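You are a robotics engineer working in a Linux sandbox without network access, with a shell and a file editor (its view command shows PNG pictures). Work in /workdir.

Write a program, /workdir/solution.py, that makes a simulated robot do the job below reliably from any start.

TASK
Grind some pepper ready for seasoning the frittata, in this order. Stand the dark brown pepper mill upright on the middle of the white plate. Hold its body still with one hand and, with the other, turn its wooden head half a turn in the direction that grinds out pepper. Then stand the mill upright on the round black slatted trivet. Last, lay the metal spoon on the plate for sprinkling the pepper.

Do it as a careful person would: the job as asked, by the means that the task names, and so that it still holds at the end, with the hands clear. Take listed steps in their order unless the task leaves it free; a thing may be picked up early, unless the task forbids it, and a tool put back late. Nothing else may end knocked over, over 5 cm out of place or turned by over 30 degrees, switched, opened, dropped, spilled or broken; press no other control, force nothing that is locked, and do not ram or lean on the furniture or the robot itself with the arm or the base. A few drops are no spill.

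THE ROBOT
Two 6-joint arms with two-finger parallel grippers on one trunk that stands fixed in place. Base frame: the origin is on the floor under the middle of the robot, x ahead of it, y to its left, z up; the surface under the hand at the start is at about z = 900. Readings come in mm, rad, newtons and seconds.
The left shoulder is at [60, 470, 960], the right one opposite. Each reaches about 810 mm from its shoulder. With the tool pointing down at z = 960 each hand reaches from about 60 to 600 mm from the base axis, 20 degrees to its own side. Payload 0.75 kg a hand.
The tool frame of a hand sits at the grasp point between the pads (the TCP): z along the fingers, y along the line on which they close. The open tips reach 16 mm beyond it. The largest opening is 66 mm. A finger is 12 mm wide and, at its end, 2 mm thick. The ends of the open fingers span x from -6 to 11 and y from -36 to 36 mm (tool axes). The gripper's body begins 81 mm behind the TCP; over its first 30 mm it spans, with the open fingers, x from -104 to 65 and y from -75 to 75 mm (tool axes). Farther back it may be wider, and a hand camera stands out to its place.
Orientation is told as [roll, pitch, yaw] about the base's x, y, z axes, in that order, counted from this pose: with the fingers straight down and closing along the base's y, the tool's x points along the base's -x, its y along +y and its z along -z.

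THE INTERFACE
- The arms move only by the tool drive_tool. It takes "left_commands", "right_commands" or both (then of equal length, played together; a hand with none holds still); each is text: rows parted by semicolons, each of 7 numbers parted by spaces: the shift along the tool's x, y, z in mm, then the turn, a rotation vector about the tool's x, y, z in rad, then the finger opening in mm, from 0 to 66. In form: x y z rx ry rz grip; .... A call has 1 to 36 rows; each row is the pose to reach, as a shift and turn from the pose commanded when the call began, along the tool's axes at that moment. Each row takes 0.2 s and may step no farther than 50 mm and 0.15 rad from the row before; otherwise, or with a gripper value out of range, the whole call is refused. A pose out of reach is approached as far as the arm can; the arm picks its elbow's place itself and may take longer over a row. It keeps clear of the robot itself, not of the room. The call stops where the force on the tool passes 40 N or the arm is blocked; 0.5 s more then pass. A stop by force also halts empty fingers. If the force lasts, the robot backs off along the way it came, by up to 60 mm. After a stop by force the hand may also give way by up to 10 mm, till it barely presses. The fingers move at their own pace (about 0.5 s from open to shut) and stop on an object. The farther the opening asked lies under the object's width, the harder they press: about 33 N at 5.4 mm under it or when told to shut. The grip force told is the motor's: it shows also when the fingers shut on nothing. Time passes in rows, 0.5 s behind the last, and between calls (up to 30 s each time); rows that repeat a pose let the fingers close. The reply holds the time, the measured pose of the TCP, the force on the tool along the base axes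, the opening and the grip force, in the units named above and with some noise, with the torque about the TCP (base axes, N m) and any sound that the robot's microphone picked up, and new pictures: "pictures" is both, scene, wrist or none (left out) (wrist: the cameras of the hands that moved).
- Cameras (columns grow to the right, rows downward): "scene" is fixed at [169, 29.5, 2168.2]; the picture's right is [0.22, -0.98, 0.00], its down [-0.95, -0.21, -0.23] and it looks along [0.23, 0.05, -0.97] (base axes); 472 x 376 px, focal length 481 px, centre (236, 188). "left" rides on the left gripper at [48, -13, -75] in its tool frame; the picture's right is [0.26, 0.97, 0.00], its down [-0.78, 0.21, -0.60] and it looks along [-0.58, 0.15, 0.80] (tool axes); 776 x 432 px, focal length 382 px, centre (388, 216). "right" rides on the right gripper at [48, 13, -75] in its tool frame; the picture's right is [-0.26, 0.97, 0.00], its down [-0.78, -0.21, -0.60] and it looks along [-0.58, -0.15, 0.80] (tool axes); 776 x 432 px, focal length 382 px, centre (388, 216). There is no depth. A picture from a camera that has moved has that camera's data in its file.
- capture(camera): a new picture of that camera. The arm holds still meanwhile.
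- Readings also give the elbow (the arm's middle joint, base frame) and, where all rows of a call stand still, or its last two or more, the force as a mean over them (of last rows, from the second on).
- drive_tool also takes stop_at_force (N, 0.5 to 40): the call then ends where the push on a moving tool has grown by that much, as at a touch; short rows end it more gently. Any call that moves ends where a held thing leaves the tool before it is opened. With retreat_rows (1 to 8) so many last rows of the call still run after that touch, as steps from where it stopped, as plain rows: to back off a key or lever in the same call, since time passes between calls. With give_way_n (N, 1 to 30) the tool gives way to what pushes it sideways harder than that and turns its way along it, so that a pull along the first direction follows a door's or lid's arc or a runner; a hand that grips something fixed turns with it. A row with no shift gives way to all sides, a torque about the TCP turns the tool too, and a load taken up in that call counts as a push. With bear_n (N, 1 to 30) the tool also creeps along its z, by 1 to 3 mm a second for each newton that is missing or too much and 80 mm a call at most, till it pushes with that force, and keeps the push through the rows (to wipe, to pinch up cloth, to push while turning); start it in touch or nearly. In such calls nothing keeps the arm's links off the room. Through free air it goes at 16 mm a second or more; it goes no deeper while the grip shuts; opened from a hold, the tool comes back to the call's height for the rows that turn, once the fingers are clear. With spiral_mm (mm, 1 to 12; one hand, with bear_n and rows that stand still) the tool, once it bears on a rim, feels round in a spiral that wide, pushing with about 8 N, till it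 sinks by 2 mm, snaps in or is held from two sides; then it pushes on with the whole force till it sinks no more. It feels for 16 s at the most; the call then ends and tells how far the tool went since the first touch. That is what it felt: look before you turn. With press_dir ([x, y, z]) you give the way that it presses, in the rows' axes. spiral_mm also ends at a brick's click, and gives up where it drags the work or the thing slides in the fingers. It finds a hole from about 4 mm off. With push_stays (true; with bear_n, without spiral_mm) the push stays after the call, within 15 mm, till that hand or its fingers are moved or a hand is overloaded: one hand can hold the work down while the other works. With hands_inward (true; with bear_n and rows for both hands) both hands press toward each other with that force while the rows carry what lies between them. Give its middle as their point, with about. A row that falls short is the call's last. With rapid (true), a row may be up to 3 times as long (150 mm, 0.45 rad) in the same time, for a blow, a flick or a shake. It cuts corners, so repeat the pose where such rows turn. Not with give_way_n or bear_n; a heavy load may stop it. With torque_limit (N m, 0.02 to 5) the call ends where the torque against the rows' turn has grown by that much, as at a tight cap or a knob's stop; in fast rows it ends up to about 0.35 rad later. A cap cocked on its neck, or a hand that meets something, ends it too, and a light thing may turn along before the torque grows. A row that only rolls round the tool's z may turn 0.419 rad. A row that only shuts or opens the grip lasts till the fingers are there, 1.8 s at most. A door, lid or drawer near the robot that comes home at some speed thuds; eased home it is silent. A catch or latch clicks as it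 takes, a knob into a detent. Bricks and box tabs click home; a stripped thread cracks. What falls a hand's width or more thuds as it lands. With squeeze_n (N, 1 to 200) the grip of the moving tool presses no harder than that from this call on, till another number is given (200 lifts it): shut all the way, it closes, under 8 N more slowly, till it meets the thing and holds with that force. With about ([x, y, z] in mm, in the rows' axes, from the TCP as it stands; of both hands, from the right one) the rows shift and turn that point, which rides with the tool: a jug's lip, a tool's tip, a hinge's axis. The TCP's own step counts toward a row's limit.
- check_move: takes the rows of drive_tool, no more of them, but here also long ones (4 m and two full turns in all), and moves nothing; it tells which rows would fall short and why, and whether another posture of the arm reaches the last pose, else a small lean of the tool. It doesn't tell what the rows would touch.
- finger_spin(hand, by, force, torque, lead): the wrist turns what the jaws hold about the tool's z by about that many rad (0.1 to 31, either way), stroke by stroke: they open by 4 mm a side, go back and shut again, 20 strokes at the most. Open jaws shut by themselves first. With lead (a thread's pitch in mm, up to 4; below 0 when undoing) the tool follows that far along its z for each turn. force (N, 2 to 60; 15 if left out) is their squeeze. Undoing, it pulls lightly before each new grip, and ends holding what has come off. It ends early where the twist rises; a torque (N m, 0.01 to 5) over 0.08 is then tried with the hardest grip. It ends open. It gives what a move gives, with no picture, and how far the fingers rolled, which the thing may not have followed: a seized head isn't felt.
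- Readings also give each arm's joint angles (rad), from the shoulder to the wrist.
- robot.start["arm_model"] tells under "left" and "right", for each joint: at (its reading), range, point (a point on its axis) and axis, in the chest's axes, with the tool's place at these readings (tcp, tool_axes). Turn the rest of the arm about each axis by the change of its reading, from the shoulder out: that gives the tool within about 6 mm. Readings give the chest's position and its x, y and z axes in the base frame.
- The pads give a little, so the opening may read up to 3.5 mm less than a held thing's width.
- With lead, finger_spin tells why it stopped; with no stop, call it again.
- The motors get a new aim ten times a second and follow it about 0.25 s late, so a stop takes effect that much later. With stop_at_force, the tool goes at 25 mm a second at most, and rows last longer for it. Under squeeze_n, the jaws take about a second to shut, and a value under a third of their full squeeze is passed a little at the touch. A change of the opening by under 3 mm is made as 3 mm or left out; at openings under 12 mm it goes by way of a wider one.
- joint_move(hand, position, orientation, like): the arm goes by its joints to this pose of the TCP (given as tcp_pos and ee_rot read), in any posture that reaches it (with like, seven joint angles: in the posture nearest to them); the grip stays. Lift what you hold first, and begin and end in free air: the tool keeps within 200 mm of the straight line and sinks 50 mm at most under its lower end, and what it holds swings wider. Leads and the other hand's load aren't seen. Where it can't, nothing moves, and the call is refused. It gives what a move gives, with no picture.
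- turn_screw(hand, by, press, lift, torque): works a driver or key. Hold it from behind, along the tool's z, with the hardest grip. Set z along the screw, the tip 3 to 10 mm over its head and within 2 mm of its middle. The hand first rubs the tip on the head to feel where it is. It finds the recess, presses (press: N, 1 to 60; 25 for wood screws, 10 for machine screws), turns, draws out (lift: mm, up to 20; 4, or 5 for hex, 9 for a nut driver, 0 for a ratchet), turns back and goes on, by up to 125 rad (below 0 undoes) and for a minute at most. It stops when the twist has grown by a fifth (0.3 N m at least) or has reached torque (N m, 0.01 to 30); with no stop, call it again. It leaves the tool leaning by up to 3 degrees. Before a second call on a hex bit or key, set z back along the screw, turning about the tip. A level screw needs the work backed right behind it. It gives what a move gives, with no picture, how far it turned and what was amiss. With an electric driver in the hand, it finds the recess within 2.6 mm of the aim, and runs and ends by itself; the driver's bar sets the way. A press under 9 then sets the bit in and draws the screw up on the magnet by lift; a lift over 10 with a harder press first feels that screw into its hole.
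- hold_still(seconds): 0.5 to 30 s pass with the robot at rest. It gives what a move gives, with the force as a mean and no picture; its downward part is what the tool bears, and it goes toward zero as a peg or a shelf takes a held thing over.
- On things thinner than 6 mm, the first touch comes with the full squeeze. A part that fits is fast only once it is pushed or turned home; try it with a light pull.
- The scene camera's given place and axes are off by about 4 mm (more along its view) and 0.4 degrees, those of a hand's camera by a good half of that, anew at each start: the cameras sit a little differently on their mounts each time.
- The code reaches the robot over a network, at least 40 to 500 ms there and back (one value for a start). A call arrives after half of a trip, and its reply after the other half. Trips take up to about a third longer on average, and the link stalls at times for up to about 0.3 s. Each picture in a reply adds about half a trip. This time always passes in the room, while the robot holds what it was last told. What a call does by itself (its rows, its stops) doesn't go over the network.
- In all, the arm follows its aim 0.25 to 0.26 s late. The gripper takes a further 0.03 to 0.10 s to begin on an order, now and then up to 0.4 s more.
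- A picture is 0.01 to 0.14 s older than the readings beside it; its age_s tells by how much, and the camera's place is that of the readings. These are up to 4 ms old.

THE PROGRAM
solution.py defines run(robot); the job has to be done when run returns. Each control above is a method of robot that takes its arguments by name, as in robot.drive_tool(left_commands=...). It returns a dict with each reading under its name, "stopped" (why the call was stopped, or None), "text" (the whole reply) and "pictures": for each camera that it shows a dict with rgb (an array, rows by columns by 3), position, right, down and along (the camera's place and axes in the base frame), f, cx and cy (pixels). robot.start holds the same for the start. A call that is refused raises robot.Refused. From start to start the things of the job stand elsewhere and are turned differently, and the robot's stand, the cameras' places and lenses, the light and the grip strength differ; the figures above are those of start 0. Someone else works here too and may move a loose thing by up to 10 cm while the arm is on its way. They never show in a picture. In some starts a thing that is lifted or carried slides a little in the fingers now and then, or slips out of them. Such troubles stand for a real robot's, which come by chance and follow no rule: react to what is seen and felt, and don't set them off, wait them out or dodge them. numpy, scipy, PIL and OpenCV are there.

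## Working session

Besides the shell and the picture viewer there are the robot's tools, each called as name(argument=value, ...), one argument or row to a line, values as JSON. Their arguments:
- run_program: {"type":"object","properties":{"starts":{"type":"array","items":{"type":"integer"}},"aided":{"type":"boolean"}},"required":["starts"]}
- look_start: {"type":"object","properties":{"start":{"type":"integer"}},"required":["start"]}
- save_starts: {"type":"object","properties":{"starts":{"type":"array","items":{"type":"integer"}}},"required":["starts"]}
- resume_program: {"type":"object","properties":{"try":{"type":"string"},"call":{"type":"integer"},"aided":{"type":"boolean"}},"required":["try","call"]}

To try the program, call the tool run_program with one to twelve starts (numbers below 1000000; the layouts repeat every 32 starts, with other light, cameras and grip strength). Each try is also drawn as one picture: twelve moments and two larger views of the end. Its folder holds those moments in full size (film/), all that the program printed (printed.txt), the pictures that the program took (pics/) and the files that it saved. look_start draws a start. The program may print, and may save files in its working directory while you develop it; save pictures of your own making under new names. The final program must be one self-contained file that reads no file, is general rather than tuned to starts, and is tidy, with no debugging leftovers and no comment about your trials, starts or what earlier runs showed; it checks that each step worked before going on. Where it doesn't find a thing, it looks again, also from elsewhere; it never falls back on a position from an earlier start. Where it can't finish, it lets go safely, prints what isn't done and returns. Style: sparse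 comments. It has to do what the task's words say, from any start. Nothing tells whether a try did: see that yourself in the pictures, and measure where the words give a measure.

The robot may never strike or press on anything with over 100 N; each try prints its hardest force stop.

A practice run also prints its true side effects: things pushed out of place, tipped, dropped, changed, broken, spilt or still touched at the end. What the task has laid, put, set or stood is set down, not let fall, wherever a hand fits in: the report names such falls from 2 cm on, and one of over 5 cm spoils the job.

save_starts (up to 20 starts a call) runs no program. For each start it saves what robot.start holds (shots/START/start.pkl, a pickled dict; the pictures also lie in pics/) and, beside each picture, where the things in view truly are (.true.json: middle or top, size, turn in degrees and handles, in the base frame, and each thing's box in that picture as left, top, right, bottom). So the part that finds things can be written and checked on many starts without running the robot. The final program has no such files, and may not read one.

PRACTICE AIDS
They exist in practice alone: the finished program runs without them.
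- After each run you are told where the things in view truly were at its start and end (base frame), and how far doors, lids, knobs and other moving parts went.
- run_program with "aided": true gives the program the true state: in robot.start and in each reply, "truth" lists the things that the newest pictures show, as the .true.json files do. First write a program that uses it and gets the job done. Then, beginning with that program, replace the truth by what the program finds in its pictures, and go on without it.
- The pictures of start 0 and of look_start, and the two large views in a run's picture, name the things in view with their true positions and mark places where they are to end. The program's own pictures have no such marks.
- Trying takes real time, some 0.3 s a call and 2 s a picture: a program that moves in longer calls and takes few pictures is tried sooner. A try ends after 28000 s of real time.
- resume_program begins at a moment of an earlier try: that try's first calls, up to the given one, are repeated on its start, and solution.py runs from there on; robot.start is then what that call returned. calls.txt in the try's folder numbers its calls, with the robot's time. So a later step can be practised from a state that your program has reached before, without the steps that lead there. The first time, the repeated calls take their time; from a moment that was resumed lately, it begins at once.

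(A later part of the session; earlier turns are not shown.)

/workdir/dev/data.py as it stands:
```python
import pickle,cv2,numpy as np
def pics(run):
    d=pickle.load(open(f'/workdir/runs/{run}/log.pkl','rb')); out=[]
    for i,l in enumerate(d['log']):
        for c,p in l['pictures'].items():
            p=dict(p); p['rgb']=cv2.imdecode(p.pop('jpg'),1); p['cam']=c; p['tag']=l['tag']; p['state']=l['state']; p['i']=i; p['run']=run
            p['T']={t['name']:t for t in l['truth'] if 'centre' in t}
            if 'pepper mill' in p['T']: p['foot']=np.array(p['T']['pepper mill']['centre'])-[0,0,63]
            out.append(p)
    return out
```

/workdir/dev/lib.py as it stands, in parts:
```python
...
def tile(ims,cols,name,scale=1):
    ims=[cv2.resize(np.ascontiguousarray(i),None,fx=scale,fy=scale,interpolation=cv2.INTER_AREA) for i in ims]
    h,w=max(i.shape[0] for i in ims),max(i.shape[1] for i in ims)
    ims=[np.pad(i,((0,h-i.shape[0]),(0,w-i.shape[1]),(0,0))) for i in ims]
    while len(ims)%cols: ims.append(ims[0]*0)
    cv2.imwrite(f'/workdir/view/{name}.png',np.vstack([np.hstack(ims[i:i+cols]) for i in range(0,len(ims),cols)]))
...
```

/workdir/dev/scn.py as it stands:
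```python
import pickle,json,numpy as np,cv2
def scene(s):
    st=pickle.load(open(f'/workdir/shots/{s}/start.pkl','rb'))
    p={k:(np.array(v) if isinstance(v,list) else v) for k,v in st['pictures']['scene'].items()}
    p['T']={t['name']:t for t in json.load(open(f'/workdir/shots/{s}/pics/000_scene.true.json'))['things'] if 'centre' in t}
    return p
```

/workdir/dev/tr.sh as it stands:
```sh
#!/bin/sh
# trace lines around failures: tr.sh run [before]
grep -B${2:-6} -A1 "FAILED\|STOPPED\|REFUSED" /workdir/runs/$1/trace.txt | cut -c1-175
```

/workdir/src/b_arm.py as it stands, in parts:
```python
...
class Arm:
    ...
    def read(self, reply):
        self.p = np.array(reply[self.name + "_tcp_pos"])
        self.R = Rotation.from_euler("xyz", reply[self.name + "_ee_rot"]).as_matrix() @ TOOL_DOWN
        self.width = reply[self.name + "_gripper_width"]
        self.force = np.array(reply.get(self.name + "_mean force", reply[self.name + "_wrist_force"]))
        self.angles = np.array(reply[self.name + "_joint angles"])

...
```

run_program(
  starts=[3,6,7,8,11,12,13,15,16,17],
  aided=true,
)

```text
start 3: the program ran to its end; ended at 285 s after 148 calls; force stops 0; side effects: none; picture: runs/016_start3/film.png
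truly, at the start (base frame, mm): pepper mill middle [592.0, -132.0, 1001.0], turned -90.0 degrees; dinner plate middle [358.0, -212.0, 912.0], turned 90.0 degrees; pepper mill head middle [592.0, -132.0, 1090.0], turned to 0.0 degrees (shut 0.0, open 360.0); trivet top [450.0, 115.0, 918.0], turned -176.0 degrees; spoon middle [362.0, -430.0, 909.0], turned -19.0 degrees; oven temperature dial middle [219.0, 330.0, 796.0], turned to 0.0 degrees (shut 0.0, open 260.0); salt mill head middle [630.0, -710.0, 1052.0], turned to 0.0 degrees (shut 0.0, open 360.0); oven mode dial middle [219.0, 670.0, 796.0], turned to 0.0 degrees (shut 0.0, open 270.0); table fork middle [679.0, -348.0, 1028.0], turned 63.0 degrees; courgette slice middle [638.0, -253.0, 984.0], turned -23.0 degrees; courgette slice middle [664.0, -283.0, 984.0], turned 156.0 degrees; pepper mill nut middle [592.0, -132.0, 1122.0], turned to 0.0 degrees (shut 0.0, open 180.0); front middle burner cap middle [675.0, 550.0, 924.0], turned -90.0 degrees
truly, at the end (base frame, mm): pepper mill middle [446.0, 115.0, 981.0], turned -71.0 degrees; dinner plate middle [352.0, -206.0, 912.0], turned 90.0 degrees; pepper mill head middle [446.0, 115.0, 1070.0], turned to 180.7 degrees (shut 0.0, open 360.0); spoon middle [336.0, -223.0, 922.0], turned 43.0 degrees; pepper mill nut middle [446.0, 115.0, 1102.0], turned to 0.0 degrees (shut 0.0, open 180.0); oven temperature dial middle [219.0, 330.0, 796.0], turned to 0.0 degrees (shut 0.0, open 260.0); salt mill head middle [630.0, -710.0, 1052.0], turned to 0.0 degrees (shut 0.0, open 360.0); table fork middle [679.0, -348.0, 1028.0], turned 63.0 degrees
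truly, parts that move: pepper mill head turns from 0 (shut) to 360 (open) degrees: 0 at the start, 0 to 180.7 on the way, 180.7 at the end; oven temperature dial turns from 0 (shut) to 260 (open) degrees: 0 at the start, 0 to 0 on the way, 0 at the end; salt mill head turns from 0 (shut) to 360 (open) degrees: 0 at the start, 0 to 0 on the way, 0 at the end; oven mode dial turns from 0 (shut) to 270 (open) degrees: 0 at the start, 0 to 0 on the way, 0 at the end; pepper mill nut turns from 0 (shut) to 180 (open) degrees: 0 at the start, 0 to 0 on the way, 0 at the end; top drawer unit drawer slides from 0 (shut) to 475 (open) mm: 0 at the start, 0 to 0 on the way, 0 at the end; back left burner knob turns from 0 (shut) to 180 (open) degrees: 0 at the start, 0 to 0 on the way, 0 at the end; front left burner knob turns from 0 (shut) to 180 (open) degrees: 0 at the start, 0 to 0 on the way, 0 at the end
Setback: the spoon is not where it was.
Done.

start 6: the program ran to its end; ended at 249 s after 155 calls; force stops 0; side effects: none; picture: runs/016_start6/film.png
truly, at the start (base frame, mm): pepper mill middle [592.0, 118.0, 1001.0], turned -90.0 degrees; dinner plate middle [379.0, 140.0, 912.0], turned 93.0 degrees; pepper mill head middle [592.0, 118.0, 1090.0], turned to 0.0 degrees (shut 0.0, open 360.0); trivet top [446.0, 451.0, 918.0], turned 11.0 degrees; spoon middle [367.0, -144.0, 909.0], turned -135.0 degrees; trivet middle [446.0, 451.0, 909.0], turned 11.0 degrees; salt mill head middle [630.0, -460.0, 1052.0], turned to 0.0 degrees (shut 0.0, open 360.0); salt mill middle [630.0, -460.0, 963.0], turned -90.0 degrees; oven temperature dial middle [219.0, 580.0, 796.0], turned to 0.0 degrees (shut 0.0, open 260.0); back left burner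 knob middle [598.0, 358.0, 917.0], turned to 0.0 degrees (shut 0.0, open 180.0); front left burner knob middle [658.0, 358.0, 917.0], turned to 0.0 degrees (shut 0.0, open 180.0)
truly, at the end (base frame, mm): pepper mill middle [447.0, 449.0, 981.0], turned -57.0 degrees; dinner plate middle [379.0, 141.0, 912.0], turned 93.0 degrees; pepper mill head middle [447.0, 449.0, 1070.0], turned to 182.3 degrees (shut 0.0, open 360.0); trivet top [446.0, 451.0, 918.0], turned 11.0 degrees; spoon middle [374.0, 138.0, 922.0], turned -121.0 degrees; pepper mill nut middle [447.0, 449.0, 1102.0], turned to 0.0 degrees (shut 0.0, open 180.0); trivet middle [446.0, 451.0, 909.0], turned 11.0 degrees; salt mill nut middle [630.0, -460.0, 1084.0], turned to 0.0 degrees (shut 0.0, open 180.0); salt mill head middle [630.0, -460.0, 1052.0], turned to 0.0 degrees (shut 0.0, open 360.0); salt mill middle [630.0, -460.0, 963.0], turned -90.0 degrees; oven temperature dial middle [219.0, 580.0, 796.0], turned to 0.0 degrees (shut 0.0, open 260.0); back left burner knob middle [598.0, 358.0, 917.0], turned to 0.0 degrees (shut 0.0, open 180.0)
truly, parts that move: pepper mill head turns from 0 (shut) to 360 (open) degrees: 0 at the start, -0.4 to 182.3 on the way, 182.3 at the end; salt mill head turns from 0 (shut) to 360 (open) degrees: 0 at the start, 0 to 0 on the way, 0 at the end; oven temperature dial turns from 0 (shut) to 260 (open) degrees: 0 at the start, 0 to 0 on the way, 0 at the end; back left burner knob turns from 0 (shut) to 180 (open) degrees: 0 at the start, 0 to 0 on the way, 0 at the end; front left burner knob turns from 0 (shut) to 180 (open) degrees: 0 at the start, 0 to 0 on the way, 0 at the end; top drawer unit drawer slides from 0 (shut) to 475 (open) mm: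 0 at the start, 0 to 0 on the way, 0 at the end; back middle burner knob turns from 0 (shut) to 180 (open) degrees: 0 at the start, 0 to 0 on the way, 0 at the end; pepper mill nut turns from 0 (shut) to 180 (open) degrees: 0 at the start, 0 to 0 on the way, 0 at the end
Setback: the spoon is not where it was.
Done.

start 7: the program ran to its end; ended at 299 s after 179 calls; force stops 0; side effects: none; picture: runs/016_start7/film.png
truly, at the start (base frame, mm): pepper mill middle [592.0, 118.0, 1001.0], turned -90.0 degrees; dinner plate middle [385.0, 100.0, 912.0], turned -90.0 degrees; pepper mill head middle [592.0, 118.0, 1090.0], turned to 0.0 degrees (shut 0.0, open 360.0); trivet top [352.0, 426.0, 918.0], turned -112.0 degrees; spoon middle [416.0, -216.0, 909.0], turned -36.0 degrees; trivet middle [352.0, 426.0, 909.0], turned -112.0 degrees; salt mill head middle [630.0, -460.0, 1052.0], turned to 0.0 degrees (shut 0.0, open 360.0); salt mill middle [630.0, -460.0, 963.0], turned -90.0 degrees; back left burner knob middle [598.0, 358.0, 917.0], turned to 0.0 degrees (shut 0.0, open 180.0); front left burner knob middle [658.0, 358.0, 917.0], turned to 0.0 degrees (shut 0.0, open 180.0)
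truly, at the end (base frame, mm): pepper mill middle [350.0, 431.0, 981.0], turned -65.0 degrees; dinner plate middle [385.0, 101.0, 912.0], turned -90.0 degrees; pepper mill head middle [350.0, 431.0, 1070.0], turned to 181.1 degrees (shut 0.0, open 360.0); trivet top [352.0, 426.0, 918.0], turned -112.0 degrees; spoon middle [377.0, 97.0, 921.0], turned 59.0 degrees; pepper mill nut middle [350.0, 431.0, 1102.0], turned to 0.0 degrees (shut 0.0, open 180.0); trivet middle [352.0, 426.0, 909.0], turned -112.0 degrees; salt mill nut middle [630.0, -460.0, 1084.0], turned to 0.0 degrees (shut 0.0, open 180.0); salt mill head middle [630.0, -460.0, 1052.0], turned to 0.0 degrees (shut 0.0, open 360.0); salt mill middle [630.0, -460.0, 963.0], turned -90.0 degrees; back left burner knob middle [598.0, 358.0, 917.0], turned to 0.0 degrees (shut 0.0, open 180.0)
truly, parts that move: pepper mill head turns from 0 (shut) to 360 (open) degrees: 0 at the start, -0.2 to 181.2 on the way, 181.1 at the end; salt mill head turns from 0 (shut) to 360 (open) degrees: 0 at the start, 0 to 0 on the way, 0 at the end; back left burner knob turns from 0 (shut) to 180 (open) degrees: 0 at the start, 0 to 0 on the way, 0 at the end; front left burner knob turns from 0 (shut) to 180 (open) degrees: 0 at the start, 0 to 0 on the way, 0 at the end; pepper mill nut turns from 0 (shut) to 180 (open) degrees: 0 at the start, 0 to 0 on the way, 0 at the end; salt mill nut turns from 0 (shut) to 180 (open) degrees: 0 at the start, 0 to 0 on the way, 0 at the end; back middle burner knob turns from 0 (shut) to 180 (open) degrees: 0 at the start, 0 to 0 on the way, 0 at the end; front middle burner knob turns from 0 (shut) to 180 (open) degrees: 0 at the start, 0 to 0 on the way, 0 at the end
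Setback: the fingers did not close on the spoon's handle.
Done.

start 8: the program ran to its end; ended at 222 s after 148 calls; force stops 0; side effects: none; picture: runs/016_start8/film.png
truly, at the start (base frame, mm): pepper mill middle [592.0, -132.0, 1001.0], turned -90.0 degrees; dinner plate middle [385.0, -150.0, 912.0], turned -90.0 degrees; pepper mill head middle [592.0, -132.0, 1090.0], turned to 0.0 degrees (shut 0.0, open 360.0); trivet top [312.0, 154.0, 918.0], turned 97.0 degrees; spoon middle [403.0, -425.0, 909.0], turned -10.0 degrees; trivet middle [312.0, 154.0, 909.0], turned 97.0 degrees; salt mill nut middle [630.0, -710.0, 1084.0], turned to 0.0 degrees (shut 0.0, open 180.0); salt mill head middle [630.0, -710.0, 1052.0], turned to 0.0 degrees (shut 0.0, open 360.0); table fork middle [679.0, -348.0, 1028.0], turned 63.0 degrees; courgette slice middle [638.0, -253.0, 984.0], turned -23.0 degrees; courgette slice middle [664.0, -283.0, 984.0], turned 156.0 degrees; pepper mill nut middle [592.0, -132.0, 1122.0], turned to 0.0 degrees (shut 0.0, open 180.0); front middle burner cap middle [675.0, 550.0, 924.0], turned -90.0 degrees
truly, at the end (base frame, mm): pepper mill middle [311.0, 156.0, 981.0], turned -53.0 degrees; dinner plate middle [388.0, -152.0, 912.0], turned -90.0 degrees; pepper mill head middle [311.0, 156.0, 1070.0], turned to 182.1 degrees (shut 0.0, open 360.0); spoon middle [381.0, -153.0, 920.0], turned 46.0 degrees; pepper mill nut middle [311.0, 156.0, 1102.0], turned to 2.8 degrees (shut 0.0, open 180.0); trivet middle [312.0, 154.0, 909.0], turned 97.0 degrees; salt mill nut middle [630.0, -710.0, 1084.0], turned to 0.0 degrees (shut 0.0, open 180.0); salt mill head middle [630.0, -710.0, 1052.0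], turned to 0.0 degrees (shut 0.0, open 360.0); table fork middle [679.0, -348.0, 1028.0], turned 63.0 degrees
truly, parts that move: pepper mill head turns from 0 (shut) to 360 (open) degrees: 0 at the start, 0 to 182.1 on the way, 182.1 at the end; salt mill nut turns from 0 (shut) to 180 (open) degrees: 0 at the start, 0 to 0 on the way, 0 at the end; salt mill head turns from 0 (shut) to 360 (open) degrees: 0 at the start, 0 to 0 on the way, 0 at the end; pepper mill nut turns from 0 (shut) to 180 (open) degrees: 0 at the start, 0 to 2.8 on the way, 2.8 at the end; back left burner knob turns from 0 (shut) to 180 (open) degrees: 0 at the start, 0 to 0 on the way, 0 at the end; oven temperature dial turns from 0 (shut) to 260 (open) degrees: 0 at the start, 0 to 0 on the way, 0 at the end; front left burner knob turns from 0 (shut) to 180 (open) degrees: 0 at the start, 0 to 0 on the way, 0 at the end; back middle burner knob turns from 0 (shut) to 180 (open) degrees: 0 at the start, 0 to 0 on the way, 0 at the end
Done.

start 11: the program ran to its end; ended at 232 s after 154 calls; force stops 0; side effects: none; picture: runs/016_start11/film.png
truly, at the start (base frame, mm): pepper mill middle [592.0, 68.0, 1001.0], turned -90.0 degrees; dinner plate middle [334.0, 48.0, 912.0], turned -4.0 degrees; pepper mill head middle [592.0, 68.0, 1090.0], turned to 0.0 degrees (shut 0.0, open 360.0); trivet top [447.0, 356.0, 918.0], turned 160.0 degrees; spoon middle [317.0, -258.0, 909.0], turned 20.0 degrees; trivet middle [447.0, 356.0, 909.0], turned 160.0 degrees; salt mill head middle [630.0, -510.0, 1052.0], turned to 0.0 degrees (shut 0.0, open 360.0); oven temperature dial middle [219.0, 530.0, 796.0], turned to 0.0 degrees (shut 0.0, open 260.0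); salt mill middle [630.0, -510.0, 963.0], turned -90.0 degrees; back left burner knob middle [598.0, 308.0, 917.0], turned to 0.0 degrees (shut 0.0, open 180.0)
truly, at the end (base frame, mm): pepper mill middle [447.0, 361.0, 981.0], turned -71.0 degrees; dinner plate middle [335.0, 47.0, 912.0], turned -4.0 degrees; pepper mill head middle [447.0, 361.0, 1070.0], turned to 181.2 degrees (shut 0.0, open 360.0); trivet top [447.0, 356.0, 918.0], turned 160.0 degrees; spoon middle [335.0, 41.0, 920.0], turned 58.0 degrees; pepper mill nut middle [447.0, 361.0, 1102.0], turned to 0.0 degrees (shut 0.0, open 180.0); trivet middle [447.0, 356.0, 909.0], turned 160.0 degrees; salt mill nut middle [630.0, -510.0, 1084.0], turned to 0.0 degrees (shut 0.0, open 180.0); salt mill head middle [630.0, -510.0, 1052.0], turned to 0.0 degrees (shut 0.0, open 360.0); oven temperature dial middle [219.0, 530.0, 796.0], turned to 0.0 degrees (shut 0.0, open 260.0); salt mill middle [630.0, -510.0, 963.0], turned -90.0 degrees; back left burner knob middle [598.0, 308.0, 917.0], turned to 0.0 degrees (shut 0.0, open 180.0)
truly, parts that move: pepper mill head turns from 0 (shut) to 360 (open) degrees: 0 at the start, 0 to 181.2 on the way, 181.2 at the end; salt mill head turns from 0 (shut) to 360 (open) degrees: 0 at the start, 0 to 0 on the way, 0 at the end; oven temperature dial turns from 0 (shut) to 260 (open) degrees: 0 at the start, 0 to 0 on the way, 0 at the end; back left burner knob turns from 0 (shut) to 180 (open) degrees: 0 at the start, 0 to 0 on the way, 0 at the end; pepper mill nut turns from 0 (shut) to 180 (open) degrees: 0 at the start, 0 to 0 on the way, 0 at the end; front left burner knob turns from 0 (shut) to 180 (open) degrees: 0 at the start, 0 to 0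 on the way, 0 at the end; top drawer unit drawer slides from 0 (shut) to 475 (open) mm: 0 at the start, 0 to 0 on the way, 0 at the end; back middle burner knob turns from 0 (shut) to 180 (open) degrees: 0 at the start, 0 to 0 on the way, 0 at the end
Done.

start 12: the program ran to its end; ended at 267 s after 166 calls; force stops 0; side effects: none; picture: runs/016_start12/film.png
truly, at the start (base frame, mm): pepper mill middle [592.0, 68.0, 1001.0], turned -90.0 degrees; dinner plate middle [385.0, 50.0, 912.0], turned -90.0 degrees; pepper mill head middle [592.0, 68.0, 1090.0], turned to 0.0 degrees (shut 0.0, open 360.0); trivet top [450.0, 316.0, 918.0], turned -7.0 degrees; spoon middle [414.0, -207.0, 909.0], turned -49.0 degrees; trivet middle [450.0, 316.0, 909.0], turned -7.0 degrees; salt mill head middle [630.0, -510.0, 1052.0], turned to 0.0 degrees (shut 0.0, open 360.0); salt mill middle [630.0, -510.0, 963.0], turned -90.0 degrees; back left burner knob middle [598.0, 308.0, 917.0], turned to 0.0 degrees (shut 0.0, open 180.0)
truly, at the end (base frame, mm): pepper mill middle [451.0, 320.0, 981.0], turned -75.0 degrees; dinner plate middle [385.0, 50.0, 912.0], turned -90.0 degrees; pepper mill head middle [451.0, 320.0, 1070.0], turned to 179.8 degrees (shut 0.0, open 360.0); trivet top [450.0, 316.0, 918.0], turned -7.0 degrees; spoon middle [385.0, 25.0, 922.0], turned 54.0 degrees; pepper mill nut middle [451.0, 320.0, 1102.0], turned to 0.0 degrees (shut 0.0, open 180.0); trivet middle [450.0, 316.0, 909.0], turned -7.0 degrees; salt mill nut middle [630.0, -510.0, 1084.0], turned to 0.0 degrees (shut 0.0, open 180.0); salt mill head middle [630.0, -510.0, 1052.0], turned to 0.0 degrees (shut 0.0, open 360.0); salt mill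 middle [630.0, -510.0, 963.0], turned -90.0 degrees; back left burner knob middle [598.0, 308.0, 917.0], turned to 0.0 degrees (shut 0.0, open 180.0)
truly, parts that move: pepper mill head turns from 0 (shut) to 360 (open) degrees: 0 at the start, 0 to 179.8 on the way, 179.8 at the end; salt mill head turns from 0 (shut) to 360 (open) degrees: 0 at the start, 0 to 0 on the way, 0 at the end; back left burner knob turns from 0 (shut) to 180 (open) degrees: 0 at the start, 0 to 0 on the way, 0 at the end; pepper mill nut turns from 0 (shut) to 180 (open) degrees: 0 at the start, 0 to 0 on the way, 0 at the end; front left burner knob turns from 0 (shut) to 180 (open) degrees: 0 at the start, 0 to 0 on the way, 0 at the end; back middle burner knob turns from 0 (shut) to 180 (open) degrees: 0 at the start, 0 to 0 on the way, 0 at the end; salt mill nut turns from 0 (shut) to 180 (open) degrees: 0 at the start, 0 to 0 on the way, 0 at the end; front middle burner knob turns from 0 (shut) to 180 (open) degrees: 0 at the start, 0 to 0 on the way, 0 at the end
Setback: the spoon is not where it was.
Done.

start 13: the program ran to its end; ended at 219 s after 149 calls; force stops 0; side effects: none; picture: runs/016_start13/film.png
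truly, at the start (base frame, mm): pepper mill middle [592.0, 68.0, 1001.0], turned -90.0 degrees; dinner plate middle [385.0, 50.0, 912.0], turned -90.0 degrees; pepper mill head middle [592.0, 68.0, 1090.0], turned to 0.0 degrees (shut 0.0, open 360.0); trivet top [390.0, 360.0, 918.0], turned 158.0 degrees; spoon middle [424.0, -243.0, 909.0], turned -176.0 degrees; trivet middle [390.0, 360.0, 909.0], turned 158.0 degrees; salt mill head middle [630.0, -510.0, 1052.0], turned to 0.0 degrees (shut 0.0, open 360.0); oven temperature dial middle [219.0, 530.0, 796.0], turned to 0.0 degrees (shut 0.0, open 260.0); salt mill middle [630.0, -510.0, 963.0], turned -90.0 degrees; back left burner knob middle [598.0, 308.0, 917.0], turned to 0.0 degrees (shut 0.0, open 180.0)
truly, at the end (base frame, mm): pepper mill middle [392.0, 359.0, 981.0], turned -70.0 degrees; dinner plate middle [386.0, 50.0, 912.0], turned -90.0 degrees; pepper mill head middle [392.0, 359.0, 1070.0], turned to 181.5 degrees (shut 0.0, open 360.0); trivet top [390.0, 360.0, 918.0], turned 158.0 degrees; spoon middle [377.0, 49.0, 922.0], turned -134.0 degrees; pepper mill nut middle [392.0, 359.0, 1102.0], turned to 0.0 degrees (shut 0.0, open 180.0); trivet middle [390.0, 360.0, 909.0], turned 158.0 degrees; salt mill nut middle [630.0, -510.0, 1084.0], turned to 0.0 degrees (shut 0.0, open 180.0); salt mill head middle [630.0, -510.0, 1052.0], turned to 0.0 degrees (shut 0.0, open 360.0); oven temperature dial middle [219.0, 530.0, 796.0], turned to 0.0 degrees (shut 0.0, open 260.0); salt mill middle [630.0, -510.0, 963.0], turned -90.0 degrees; back left burner knob middle [598.0, 308.0, 917.0], turned to 0.0 degrees (shut 0.0, open 180.0)
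truly, parts that move: pepper mill head turns from 0 (shut) to 360 (open) degrees: 0 at the start, 0 to 181.5 on the way, 181.5 at the end; salt mill head turns from 0 (shut) to 360 (open) degrees: 0 at the start, 0 to 0 on the way, 0 at the end; oven temperature dial turns from 0 (shut) to 260 (open) degrees: 0 at the start, 0 to 0 on the way, 0 at the end; back left burner knob turns from 0 (shut) to 180 (open) degrees: 0 at the start, 0 to 0 on the way, 0 at the end; pepper mill nut turns from 0 (shut) to 180 (open) degrees: 0 at the start, 0 to 0 on the way, 0 at the end; front left burner knob turns from 0 (shut) to 180 (open) degrees: 0 at the start, 0 to 0 on the way, 0 at the end; top drawer unit drawer slides from 0 (shut) to 475 (open) mm: 0 at the start, 0 to 0 on the way, 0 at the end; salt mill nut turns from 0 (shut) to 180 (open) degrees: 0 at the start, 0 to 0 on the way, 0 at the end
Done.

start 15: the program ran to its end; ended at 244 s after 152 calls; force stops 0; side effects: none; picture: runs/016_start15/film.png
truly, at the start (base frame, mm): pepper mill middle [592.0, 68.0, 1001.0], turned -90.0 degrees; dinner plate middle [385.0, 50.0, 912.0], turned -90.0 degrees; pepper mill head middle [592.0, 68.0, 1090.0], turned to 0.0 degrees (shut 0.0, open 360.0); trivet top [347.0, 335.0, 918.0], turned 161.0 degrees; spoon middle [364.0, -176.0, 909.0], turned 20.0 degrees; trivet middle [347.0, 335.0, 909.0], turned 161.0 degrees; salt mill head middle [630.0, -510.0, 1052.0], turned to 0.0 degrees (shut 0.0, open 360.0); oven temperature dial middle [219.0, 530.0, 796.0], turned to 0.0 degrees (shut 0.0, open 260.0); salt mill middle [630.0, -510.0, 963.0], turned -90.0 degrees; back left burner knob middle [598.0, 308.0, 917.0], turned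 to 0.0 degrees (shut 0.0, open 180.0)
truly, at the end (base frame, mm): pepper mill middle [348.0, 334.0, 981.0], turned -78.0 degrees; dinner plate middle [385.0, 50.0, 912.0], turned -90.0 degrees; pepper mill head middle [348.0, 334.0, 1070.0], turned to 180.0 degrees (shut 0.0, open 360.0); trivet top [347.0, 335.0, 918.0], turned 160.0 degrees; spoon middle [379.0, 39.0, 921.0], turned 59.0 degrees; pepper mill nut middle [348.0, 334.0, 1102.0], turned to 0.0 degrees (shut 0.0, open 180.0); trivet middle [347.0, 335.0, 909.0], turned 160.0 degrees; salt mill nut middle [630.0, -510.0, 1084.0], turned to 0.0 degrees (shut 0.0, open 180.0); salt mill head middle [630.0, -510.0, 1052.0], turned to 0.0 degrees (shut 0.0, open 360.0); oven temperature dial middle [219.0, 530.0, 796.0], turned to 0.0 degrees (shut 0.0, open 260.0); salt mill middle [630.0, -510.0, 963.0], turned -90.0 degrees; back left burner knob middle [598.0, 308.0, 917.0], turned to 0.0 degrees (shut 0.0, open 180.0)
truly, parts that move: pepper mill head turns from 0 (shut) to 360 (open) degrees: 0 at the start, -0.1 to 180 on the way, 180 at the end; salt mill head turns from 0 (shut) to 360 (open) degrees: 0 at the start, 0 to 0 on the way, 0 at the end; oven temperature dial turns from 0 (shut) to 260 (open) degrees: 0 at the start, 0 to 0 on the way, 0 at the end; back left burner knob turns from 0 (shut) to 180 (open) degrees: 0 at the start, 0 to 0 on the way, 0 at the end; pepper mill nut turns from 0 (shut) to 180 (open) degrees: 0 at the start, 0 to 0 on the way, 0 at the end; front left burner knob turns from 0 (shut) to 180 (open) degrees: 0 at the start, 0 to 0 on the way, 0 at the end; top drawer unit drawer slides from 0 (shut) to 475 (open) mm: 0 at the start, 0 to 0 on the way,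 0 at the end; back middle burner knob turns from 0 (shut) to 180 (open) degrees: 0 at the start, 0 to 0 on the way, 0 at the end
Done.

start 16: the program ran to its end; ended at 240 s after 149 calls; force stops 0; side effects: none; picture: runs/016_start16/film.png
truly, at the start (base frame, mm): pepper mill middle [592.0, 168.0, 1001.0], turned -90.0 degrees; dinner plate middle [385.0, 150.0, 912.0], turned -90.0 degrees; pepper mill head middle [592.0, 168.0, 1090.0], turned to 0.0 degrees (shut 0.0, open 360.0); trivet top [384.0, 519.0, 918.0], turned -175.0 degrees; spoon middle [369.0, -114.0, 909.0], turned -174.0 degrees; trivet middle [384.0, 519.0, 909.0], turned -175.0 degrees; salt mill nut middle [630.0, -410.0, 1084.0], turned to 0.0 degrees (shut 0.0, open 180.0); salt mill head middle [630.0, -410.0, 1052.0], turned to 0.0 degrees (shut 0.0, open 360.0); back left burner knob middle [598.0, 408.0, 917.0], turned to 0.0 degrees (shut 0.0, open 180.0); salt mill middle [630.0, -410.0, 963.0], turned -90.0 degrees; pepper mill nut middle [592.0, 168.0, 1122.0], turned to 0.0 degrees (shut 0.0, open 180.0); front left burner knob middle [658.0, 408.0, 917.0], turned to 0.0 degrees (shut 0.0, open 180.0)
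truly, at the end (base frame, mm): pepper mill middle [385.0, 517.0, 981.0], turned -53.0 degrees; dinner plate middle [386.0, 151.0, 912.0], turned -90.0 degrees; pepper mill head middle [385.0, 517.0, 1070.0], turned to 182.2 degrees (shut 0.0, open 360.0); trivet top [384.0, 519.0, 918.0], turned -175.0 degrees; spoon middle [397.0, 130.0, 921.0], turned -116.0 degrees; pepper mill nut middle [385.0, 517.0, 1102.0], turned to 0.0 degrees (shut 0.0, open 180.0); trivet middle [384.0, 519.0, 909.0], turned -175.0 degrees; salt mill nut middle [630.0, -410.0, 1084.0], turned to 0.0 degrees (shut 0.0, open 180.0); salt mill head middle [630.0, -410.0, 1052.0], turned to 0.0 degrees (shut 0.0, open 360.0); back left burner knob middle [598.0, 408.0, 917.0], turned to 0.0 degrees (shut 0.0, open 180.0); salt mill middle [630.0, -410.0, 963.0], turned -90.0 degrees
truly, parts that move: pepper mill head turns from 0 (shut) to 360 (open) degrees: 0 at the start, 0 to 182.2 on the way, 182.2 at the end; salt mill nut turns from 0 (shut) to 180 (open) degrees: 0 at the start, 0 to 0 on the way, 0 at the end; salt mill head turns from 0 (shut) to 360 (open) degrees: 0 at the start, 0 to 0 on the way, 0 at the end; back left burner knob turns from 0 (shut) to 180 (open) degrees: 0 at the start, 0 to 0 on the way, 0 at the end; pepper mill nut turns from 0 (shut) to 180 (open) degrees: 0 at the start, 0 to 0 on the way, 0 at the end; front left burner knob turns from 0 (shut) to 180 (open) degrees: 0 at the start, 0 to 0 on the way, 0 at the end; back middle burner knob turns from 0 (shut) to 180 (open) degrees: 0 at the start, 0 to 0 on the way, 0 at the end; front middle burner knob turns from 0 (shut) to 180 (open) degrees: 0 at the start, 0 to 0 on the way, 0 at the end
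Done.

start 17: the program ran to its end; ended at 220 s after 153 calls; force stops 0; side effects: none; picture: runs/016_start17/film.png
truly, at the start (base frame, mm): pepper mill middle [592.0, 168.0, 1001.0], turned -90.0 degrees; dinner plate middle [385.0, 150.0, 912.0], turned -90.0 degrees; pepper mill head middle [592.0, 168.0, 1090.0], turned to 0.0 degrees (shut 0.0, open 360.0); trivet top [447.0, 395.0, 918.0], turned -92.0 degrees; spoon middle [338.0, -160.0, 909.0], turned 44.0 degrees; trivet middle [447.0, 395.0, 909.0], turned -92.0 degrees; salt mill head middle [630.0, -410.0, 1052.0], turned to 0.0 degrees (shut 0.0, open 360.0); back left burner knob middle [598.0, 408.0, 917.0], turned to 0.0 degrees (shut 0.0, open 180.0); salt mill middle [630.0, -410.0, 963.0], turned -90.0 degrees; pepper mill nut middle [592.0, 168.0, 1122.0], turned to 0.0 degrees (shut 0.0, open 180.0); front left burner knob middle [658.0, 408.0, 917.0], turned to 0.0 degrees (shut 0.0, open 180.0)
truly, at the end (base frame, mm): pepper mill middle [439.0, 388.0, 981.0], turned -75.0 degrees; dinner plate middle [385.0, 150.0, 912.0], turned -90.0 degrees; pepper mill head middle [439.0, 388.0, 1070.0], turned to 182.3 degrees (shut 0.0, open 360.0); trivet top [447.0, 395.0, 918.0], turned -92.0 degrees; spoon middle [374.0, 138.0, 921.0], turned 65.0 degrees; pepper mill nut middle [439.0, 388.0, 1102.0], turned to 0.0 degrees (shut 0.0, open 180.0); trivet middle [447.0, 395.0, 909.0], turned -92.0 degrees; salt mill nut middle [630.0, -410.0, 1084.0], turned to 0.0 degrees (shut 0.0, open 180.0); salt mill head middle [630.0, -410.0, 1052.0], turned to 0.0 degrees (shut 0.0, open 360.0); back left burner knob middle [598.0, 408.0, 917.0], turned to 0.0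 degrees (shut 0.0, open 180.0); salt mill middle [630.0, -410.0, 963.0], turned -90.0 degrees
truly, parts that move: pepper mill head turns from 0 (shut) to 360 (open) degrees: 0 at the start, 0 to 182.3 on the way, 182.3 at the end; salt mill head turns from 0 (shut) to 360 (open) degrees: 0 at the start, 0 to 0 on the way, 0 at the end; back left burner knob turns from 0 (shut) to 180 (open) degrees: 0 at the start, 0 to 0 on the way, 0 at the end; pepper mill nut turns from 0 (shut) to 180 (open) degrees: 0 at the start, 0 to 0 on the way, 0 at the end; front left burner knob turns from 0 (shut) to 180 (open) degrees: 0 at the start, 0 to 0 on the way, 0 at the end; top drawer unit drawer slides from 0 (shut) to 475 (open) mm: 0 at the start, 0 to 0 on the way, 0 at the end; salt mill nut turns from 0 (shut) to 180 (open) degrees: 0 at the start, 0 to 0 on the way, 0 at the end; back middle burner knob turns from 0 (shut) to 180 (open) degrees: 0 at the start, 0 to 0 on the way, 0 at the end
Done.
```

```bash
cd /workdir; python3 dev/summ.py 016; for s in 3 6 7 12; do echo == $s; dev/tr.sh 016_start$s 6 | grep -v "TRUE \(pepper\|dinner\|trivet\)" | cut -c1-150; done
```

```text
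   3 off  6.. 6 yaw  2 tilt 2/2 F 30@95 tw 60/61/61 mill 0.55 spoon 0.17 err 8@13 w 3.4 stilt 17 notes 1 | 117:the spoon is not where it was
   6 off  5.. 6 yaw  2 tilt 1/2 F 31@142 tw 60/61/61 mill 0.54 spoon 0.12 err 10@13 w 6.4 stilt 16 notes 1 | 118:the spoon is not where it was
   7 off  9..12 yaw  0 tilt 1/1 F 28@165 tw 60/61/61 mill 0.53 spoon 0.48 err 7@165 w 0.4/6.7 stilt 18 notes 1 | 138:the fingers did not close on the spoon
   8 off  6.. 7 yaw  0 tilt 0/1 F 28@69 tw 60/61/61 mill 0.56 spoon 0.80 err 8@13 w 4.2 stilt 22 notes 0 | 
  11 off  3.. 4 yaw  0 tilt 1/1 F 29@133 tw 60/61/62 mill 0.55 spoon 0.80 err 10@17 w 4.6 stilt 8 notes 0 | 
  12 off  4.. 5 yaw  0 tilt 1/1 F 29@49 tw 61/61/61 mill 0.50 spoon 0.16 err 12@17 w 4.0 stilt 14 notes 3 | 129:the spoon is not where it was
  13 off  1.. 1 yaw  0 tilt 0/1 F 30@49 tw 61/61/61 mill 0.53 spoon 0.76 err 12@15 w 5.9 stilt 12 notes 0 | 
  15 off  6.. 8 yaw  1 tilt 2/2 F 30@137 tw 61/61/61 mill 0.54 spoon 0.79 err 10@15 w 4.8 stilt 21 notes 0 | 
  16 off  7..10 yaw  1 tilt 1/1 F 33@135 tw 60/61/62 mill 0.36 spoon 0.76 err 9@13 w 7.6 stilt 4 notes 0 | 
  17 off  6.. 8 yaw  0 tilt 1/4 F 27@50 tw 61/61/61 mill 0.54 spoon 0.75 err 10@13 w 4.9 stilt 20 notes 0 | 
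== 3
[114] move right [ 275.3 -411.3 1030. ] err [ 0.6 -0.8  1.4] [ 0.2 -0.4  0.3] lean 10 st 0.55 w 66.0 F [12.  3.  7.]
[115] see_spoon 0.69 [ 370.6 -426.4  910. ] 340
[115] fit_spoon 0.83 [ 362.  -424.3  913.9] d [-8.5  2.2  3.9] -21
[116] move right [ 324.7 -409.9  968.9] err [0.2 1.  1.7] [-0.  -0.   0.2] lean 10 st 0.53 w 66.0 F [0. 2. 8.]
[117]    TRUE spoon [369.0, -508.0, 909.0] tilt 17 yaw -17.0
[117] fit_spoon 0.17 [ 365.1 -428.2  916.1] d [ 3.1 -4.   2.2] -22
[117] FAILED the spoon is not where it was
[118] move right [ 311.9 -406.2 1033.1] err [1.6 0.8 0.1] [0.2 0.2 0.4] lean 10 st 0.59 w 66.0 F [  2.  -0. -10.]
== 6
[115] move right [ 289.4 -213.7 1030. ] err [-0.7  1.1  0.8] [ 0.1 -0.2  0.2] lean 10 st 0.67 w 66.0 F [2. 0. 7.]
[116] see_spoon 0.80 [ 364.9 -146.   910. ] 228
[116] fit_spoon 0.82 [ 365.7 -145.3  912.1] d [0.8 0.7 2.1] -132
[117] move right [ 298.7 -219.5  967.1] err [ 1.7 -0.1  1.2] [-0.1  0.1 -0.4] lean 41 st 0.44 w 66.0 F [ 8. 11.  1.]
[118]    TRUE spoon [312.0, -227.0, 909.0] tilt 3 yaw -135.0
[118] fit_spoon 0.12 [ 365.1 -144.5  914.8] d [-0.6  0.7  2.7] -133
[118] FAILED the spoon is not where it was
[119] move right [ 262.4 -260.2 1030. ] err [ 0.3 -1.1 -0.7] [ 0.3  0.3 -0.1] lean 41 st 0.45 w 66.0 F [  0.   3. -10.]
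== 7
[127] move right [ 416.3 -224.7  929.9] err [-2.   0.  -2.3] [0.4 0.1 0.1] lean 30 st 0.72 w 31.4 F [-11. -11.  -1.]
[128] fit_spoon 0.59 [ 417.9 -226.   902.8] d [ 1.1 -0.9 -1. ] -37
[129] move right [ 417.5 -225.7  928.9] err [-0.5  0.6 -0.6] [0.3 0.  0. ] lean 30 st 0.72 w 31.4 F [-11. -11.  -2.]
[130] fit_spoon 0.62 [ 417.9 -226.3  902.6] d [ 0.  -0.4 -0.3] -37
[137] lower right True [ 416.9 -226.2  915.8] F [-6. -2. 12.] z [927.6, 928.3, 928.3, 921.7, 919.6, 916.3, 915.9, 915.8, 915.7, 915.8]
[138] grip right (14,) w 0.4 [ 416.9 -227.7  915.6]
[138] FAILED the fingers did not close on the spoon's handle
[140] move right [ 392.2 -206.2  970.2] err [1.2 0.4 3.3] [ 0.3 -0.3 -0.2] lean 30 st 0.74 w 65.9 F [ 0. -1. -9.]
== 12
[126] move right [ 358.8 -137.4 1030. ] err [ 1.5  0.9 -2.1] [-0.   0.3 -0.1] lean 10 st 0.87 w 65.5 F [-10. -15.  -7.]
[127] see_spoon 0.80 [ 422.2 -206.3  910. ] 314
[127] fit_spoon 0.79 [ 418.2 -202.2  917.2] d [-4.   4.1  7.2] -46
[128] move right [ 390.5 -173.3  972.2] err [ 0.1 -1.   0. ] [0.2 0.3 0.1] lean 23 st 0.81 w 65.5 F [1. 2. 6.]
[129]    TRUE spoon [364.0, -290.0, 909.0] tilt 8 yaw -46.0
[129] fit_spoon 0.16 [ 415.4 -207.   915. ] d [-2.8 -4.8 -2.1] -49
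[129] FAILED the spoon is not where it was
[130] move right [ 375.5 -156.4 1026.1] err [-2.2 -0.3 -2.1] [-0.   0.2  0.1] lean 23 st 0.85 w 65.5 F [ -9. -14.  -6.]
```

```bash
cd /workdir; for d in runs/015_* runs/016_*; do echo -n "${d#*start}: "; grep feel_grasp $d/trace.txt | sed 's/.*waist \[\(.*\)\] lean \(.*\) side \(.*\)/\1 \2/' | awk '{printf "(%.0f %.0f|%.0f) ",$1,$3,$4}'; echo; done; grep -n "nut" runs/016_start8/trace.txt | awk '{print $1,$NF}' | tr '\n' ' '; echo; grep -B3 -A3 "wrist 0.3[0-9]" runs/016_start16/trace.txt | grep -v TRUE | cut -c1-150
```

```text
0: (-3 -0|61) (-1 1|61) (-1 0|62) (1 -4|62) (1 -4|62) (4 -1|65) 
14: (-2 -3|62) (-3 -3|62) (-2 -4|62) (-0 -2|61) (14 5|62) (15 5|61) 
2: (-4 -1|61) (-4 -1|60) (-4 -1|60) (3 -0|62) (2 -1|61) (1 -1|61) 
5: (-1 -0|61) (-2 0|61) (-1 0|60) (3 -3|61) (3 -4|62) (3 -4|61) 
11: (-5 -1|62) (-4 -1|62) (-3 -1|60) (0 -0|62) (0 -1|62) (3 -0|62) 
12: (1 -0|62) (2 -0|63) (2 -1|62) (-2 -0|61) (-2 -1|61) (-3 -0|62) 
13: (-0 -0|62) (-0 -0|61) (0 -0|61) (-1 -2|62) (-1 -2|62) (-1 -1|61) 
15: (2 -1|62) (2 -1|62) (3 -1|62) (4 1|63) (4 0|63) (3 0|63) 
16: (-4 -1|61) (-4 -1|61) (-4 -1|61) (1 -1|62) (1 -1|63) (1 -1|62) 
17: (-4 -1|61) (-4 -1|60) (-3 -2|61) (-0 -3|61) (0 -3|62) (-1 -4|65) 
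3: (2 -3|62) (2 -3|62) (3 -3|62) (1 -3|61) (0 -3|61) (0 -3|61) 
6: (3 -2|62) (3 -2|62) (4 -2|62) (1 -2|62) (2 -1|63) (0 -2|61) 
7: (-3 -1|61) (-3 -1|61) (-2 -1|61) (-2 0|62) (-1 0|62) (-2 1|62) 
8: (-2 -3|63) (-2 -3|62) (-2 -4|62) (-1 -2|62) (-1 -3|61) (-1 -3|61) 
6:[3] 0.0 20:[12] 0.0 27:[15] 0.0 33:[17] 0.0 44:[30] 0.0 61:[42] 0.0 66:[44] 2.8 73:[48] 2.8 79:[56] 2.8 86:[64] 2.8 99:[77] 2.8 113:[86] 2.8 120:[89] 2.8 126:[91] 2.8 129:[92] 2.8 138:[104] 2.8 
[63] move left [ 385.5  148.8 1066.8] err [ 0.5 -0.3  0.2] [-0.1 -0.2 -0.2] lean 3 st 0.91 w 66.0 F [-12.  11.  -6.]
[64] see_mill wrist 0.35 foot [378.8 145.6 913.1] d [ 0.3 -0.8  0.1] axis [2.5 1.2]
[64] see_mill wrist 0.36 foot [379.  145.4 913.1] d [ 0.5 -0.9  0.1] axis [2.4 1.3]
[64] see_mill wrist 0.35 foot [378.8 145.6 913. ] d [ 0.3 -0.7  0.1] axis [2.4 1.2]
[65] grip left () w 52.8 [ 386.4  148.3 1067.1]
[69] twist_head 61.6 F [-3.  2. -2.]
[70] move left [ 388.8  150.  1127.1] err [0.6 1.5 1. ] [ 0.1 -0.2  0.2] lean 3 st 0.97 w 65.6 F [-17.  15. -15.]
```

```bash
cd /workdir && sed -n '/^\[3[0-9]\]/,/^\[46\]/p' runs/016_start8/trace.txt | grep -v "head \[" | cut -c1-150 | tail -22; cat > /tmp/v.py <<'EOF'
exec(open('/workdir/dev/lib.py').read())
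ims=[]
for r,I in [('016_start8',(41,43)),('016_start16',(51,63))]:
    for p in pics(r):
        if p['i'] in I: ims.append(p['rgb'][::-1,::-1,::-1])
tile(ims,2,'a',.75)
EOF
python3 /tmp/v.py
```

```text
[31] see_plate 0.90 [ 375.6 -145.1  924. ] 0
[31] see_mill scene 0.38 foot [ 638.5 -469.9  961.8] d [ 7.9 -1.7 -4.2] axis [-33.   46.7]
[31] see_mill scene 0.38 foot [ 549.6 -330.9  969.6] d [ 10.1 -17.9   3.6] axis [ 30.2 -48.7]
[31] see_mill scene 0.80 foot [ 380.1 -145.6  903. ] d [-1.6 -5.8 -3. ] axis [0.2 0.2]
[32] move right [ 292.8 -234.1 1106.9] err [ 0.5 -0.7  1.5] [ 0.3 -0.4 -0.4] lean 20 st 0.70 w 66.0 F [-8. -6. -9.]
[33] see_mill wrist 0.72 foot [ 401.1 -157.8  903. ] d [ 21.  -12.3  -0. ] axis [-1.3  2.7]
[34] move left [ 310.9  -12.5 1020.4] err [-2.1 -0.6 -0.2] [-0.2 -0.2 -0.2] lean 55 st 0.69 w 66.0 F [-6. 14. -1.]
[35] see_mill wrist 0.74 foot [ 392.8 -148.   910.3] d [12.7 -2.4  7.3] axis [0.8 2.8]
[36] move left [368.  -96.6 999.7] err [ 1.5  0.2 -1.5] [0.1 0.2 0.1] lean 80 st 0.75 w 66.0 F [-8. 14.  3.]
[37] see_mill wrist 0.79 foot [ 397.6 -148.7  911.4] d [ 4.9 -0.7  1.1] axis [0.2 3.1]
[38] move left [ 397.8 -144.3  991.2] err [ 1.2 -0.2 -1.1] [0.1 0.1 0.3] lean 81 st 0.84 w 66.0 F [-10.  19.   1.]
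[39] see_mill wrist 0.61 foot [ 395.  -146.9  911.5] d [-2.6  1.8  0.1] axis [0.5 2.7]
[40] grip left () w 36.7 [ 398.5 -145.1  990.1]
[42]    TRUE pepper mill [391.0, -148.0, 969.0] tilt 0 yaw -78.0
[42]    TRUE pepper mill nut [392.0, -147.0, 1090.0] now 0.0
[42] see_mill wrist 0.65 foot [ 400.  -157.6  904.8] d [-1.   0.2  1.8] axis [-0.7  2.6]
[43] move right [ 396.8 -151.7 1103.6] err [ 0.7 -0.3  0.1] [-0.1  0.2 -0.3] lean 2 st 0.94 w 66.0 F [-16. -15. -14.]
[44]    TRUE pepper mill [391.0, -148.0, 969.0] tilt 1 yaw -78.0
[44]    TRUE pepper mill nut [392.0, -147.0, 1090.0] now 2.8
[44] see_mill wrist 0.65 foot [ 396.6 -157.1  909. ] d [-3.5  0.5  4.2] axis [-0.6  2.6]
[45] move right [ 395.  -150.2 1062.9] err [-0.4 -0.3  3.2] [ 0.3 -0.5 -0.1] lean 2 st 0.90 w 66.0 F [17. 16.  9.]
[46]    TRUE pepper mill [391.0, -147.0, 969.0] tilt 0 yaw -78.0
```

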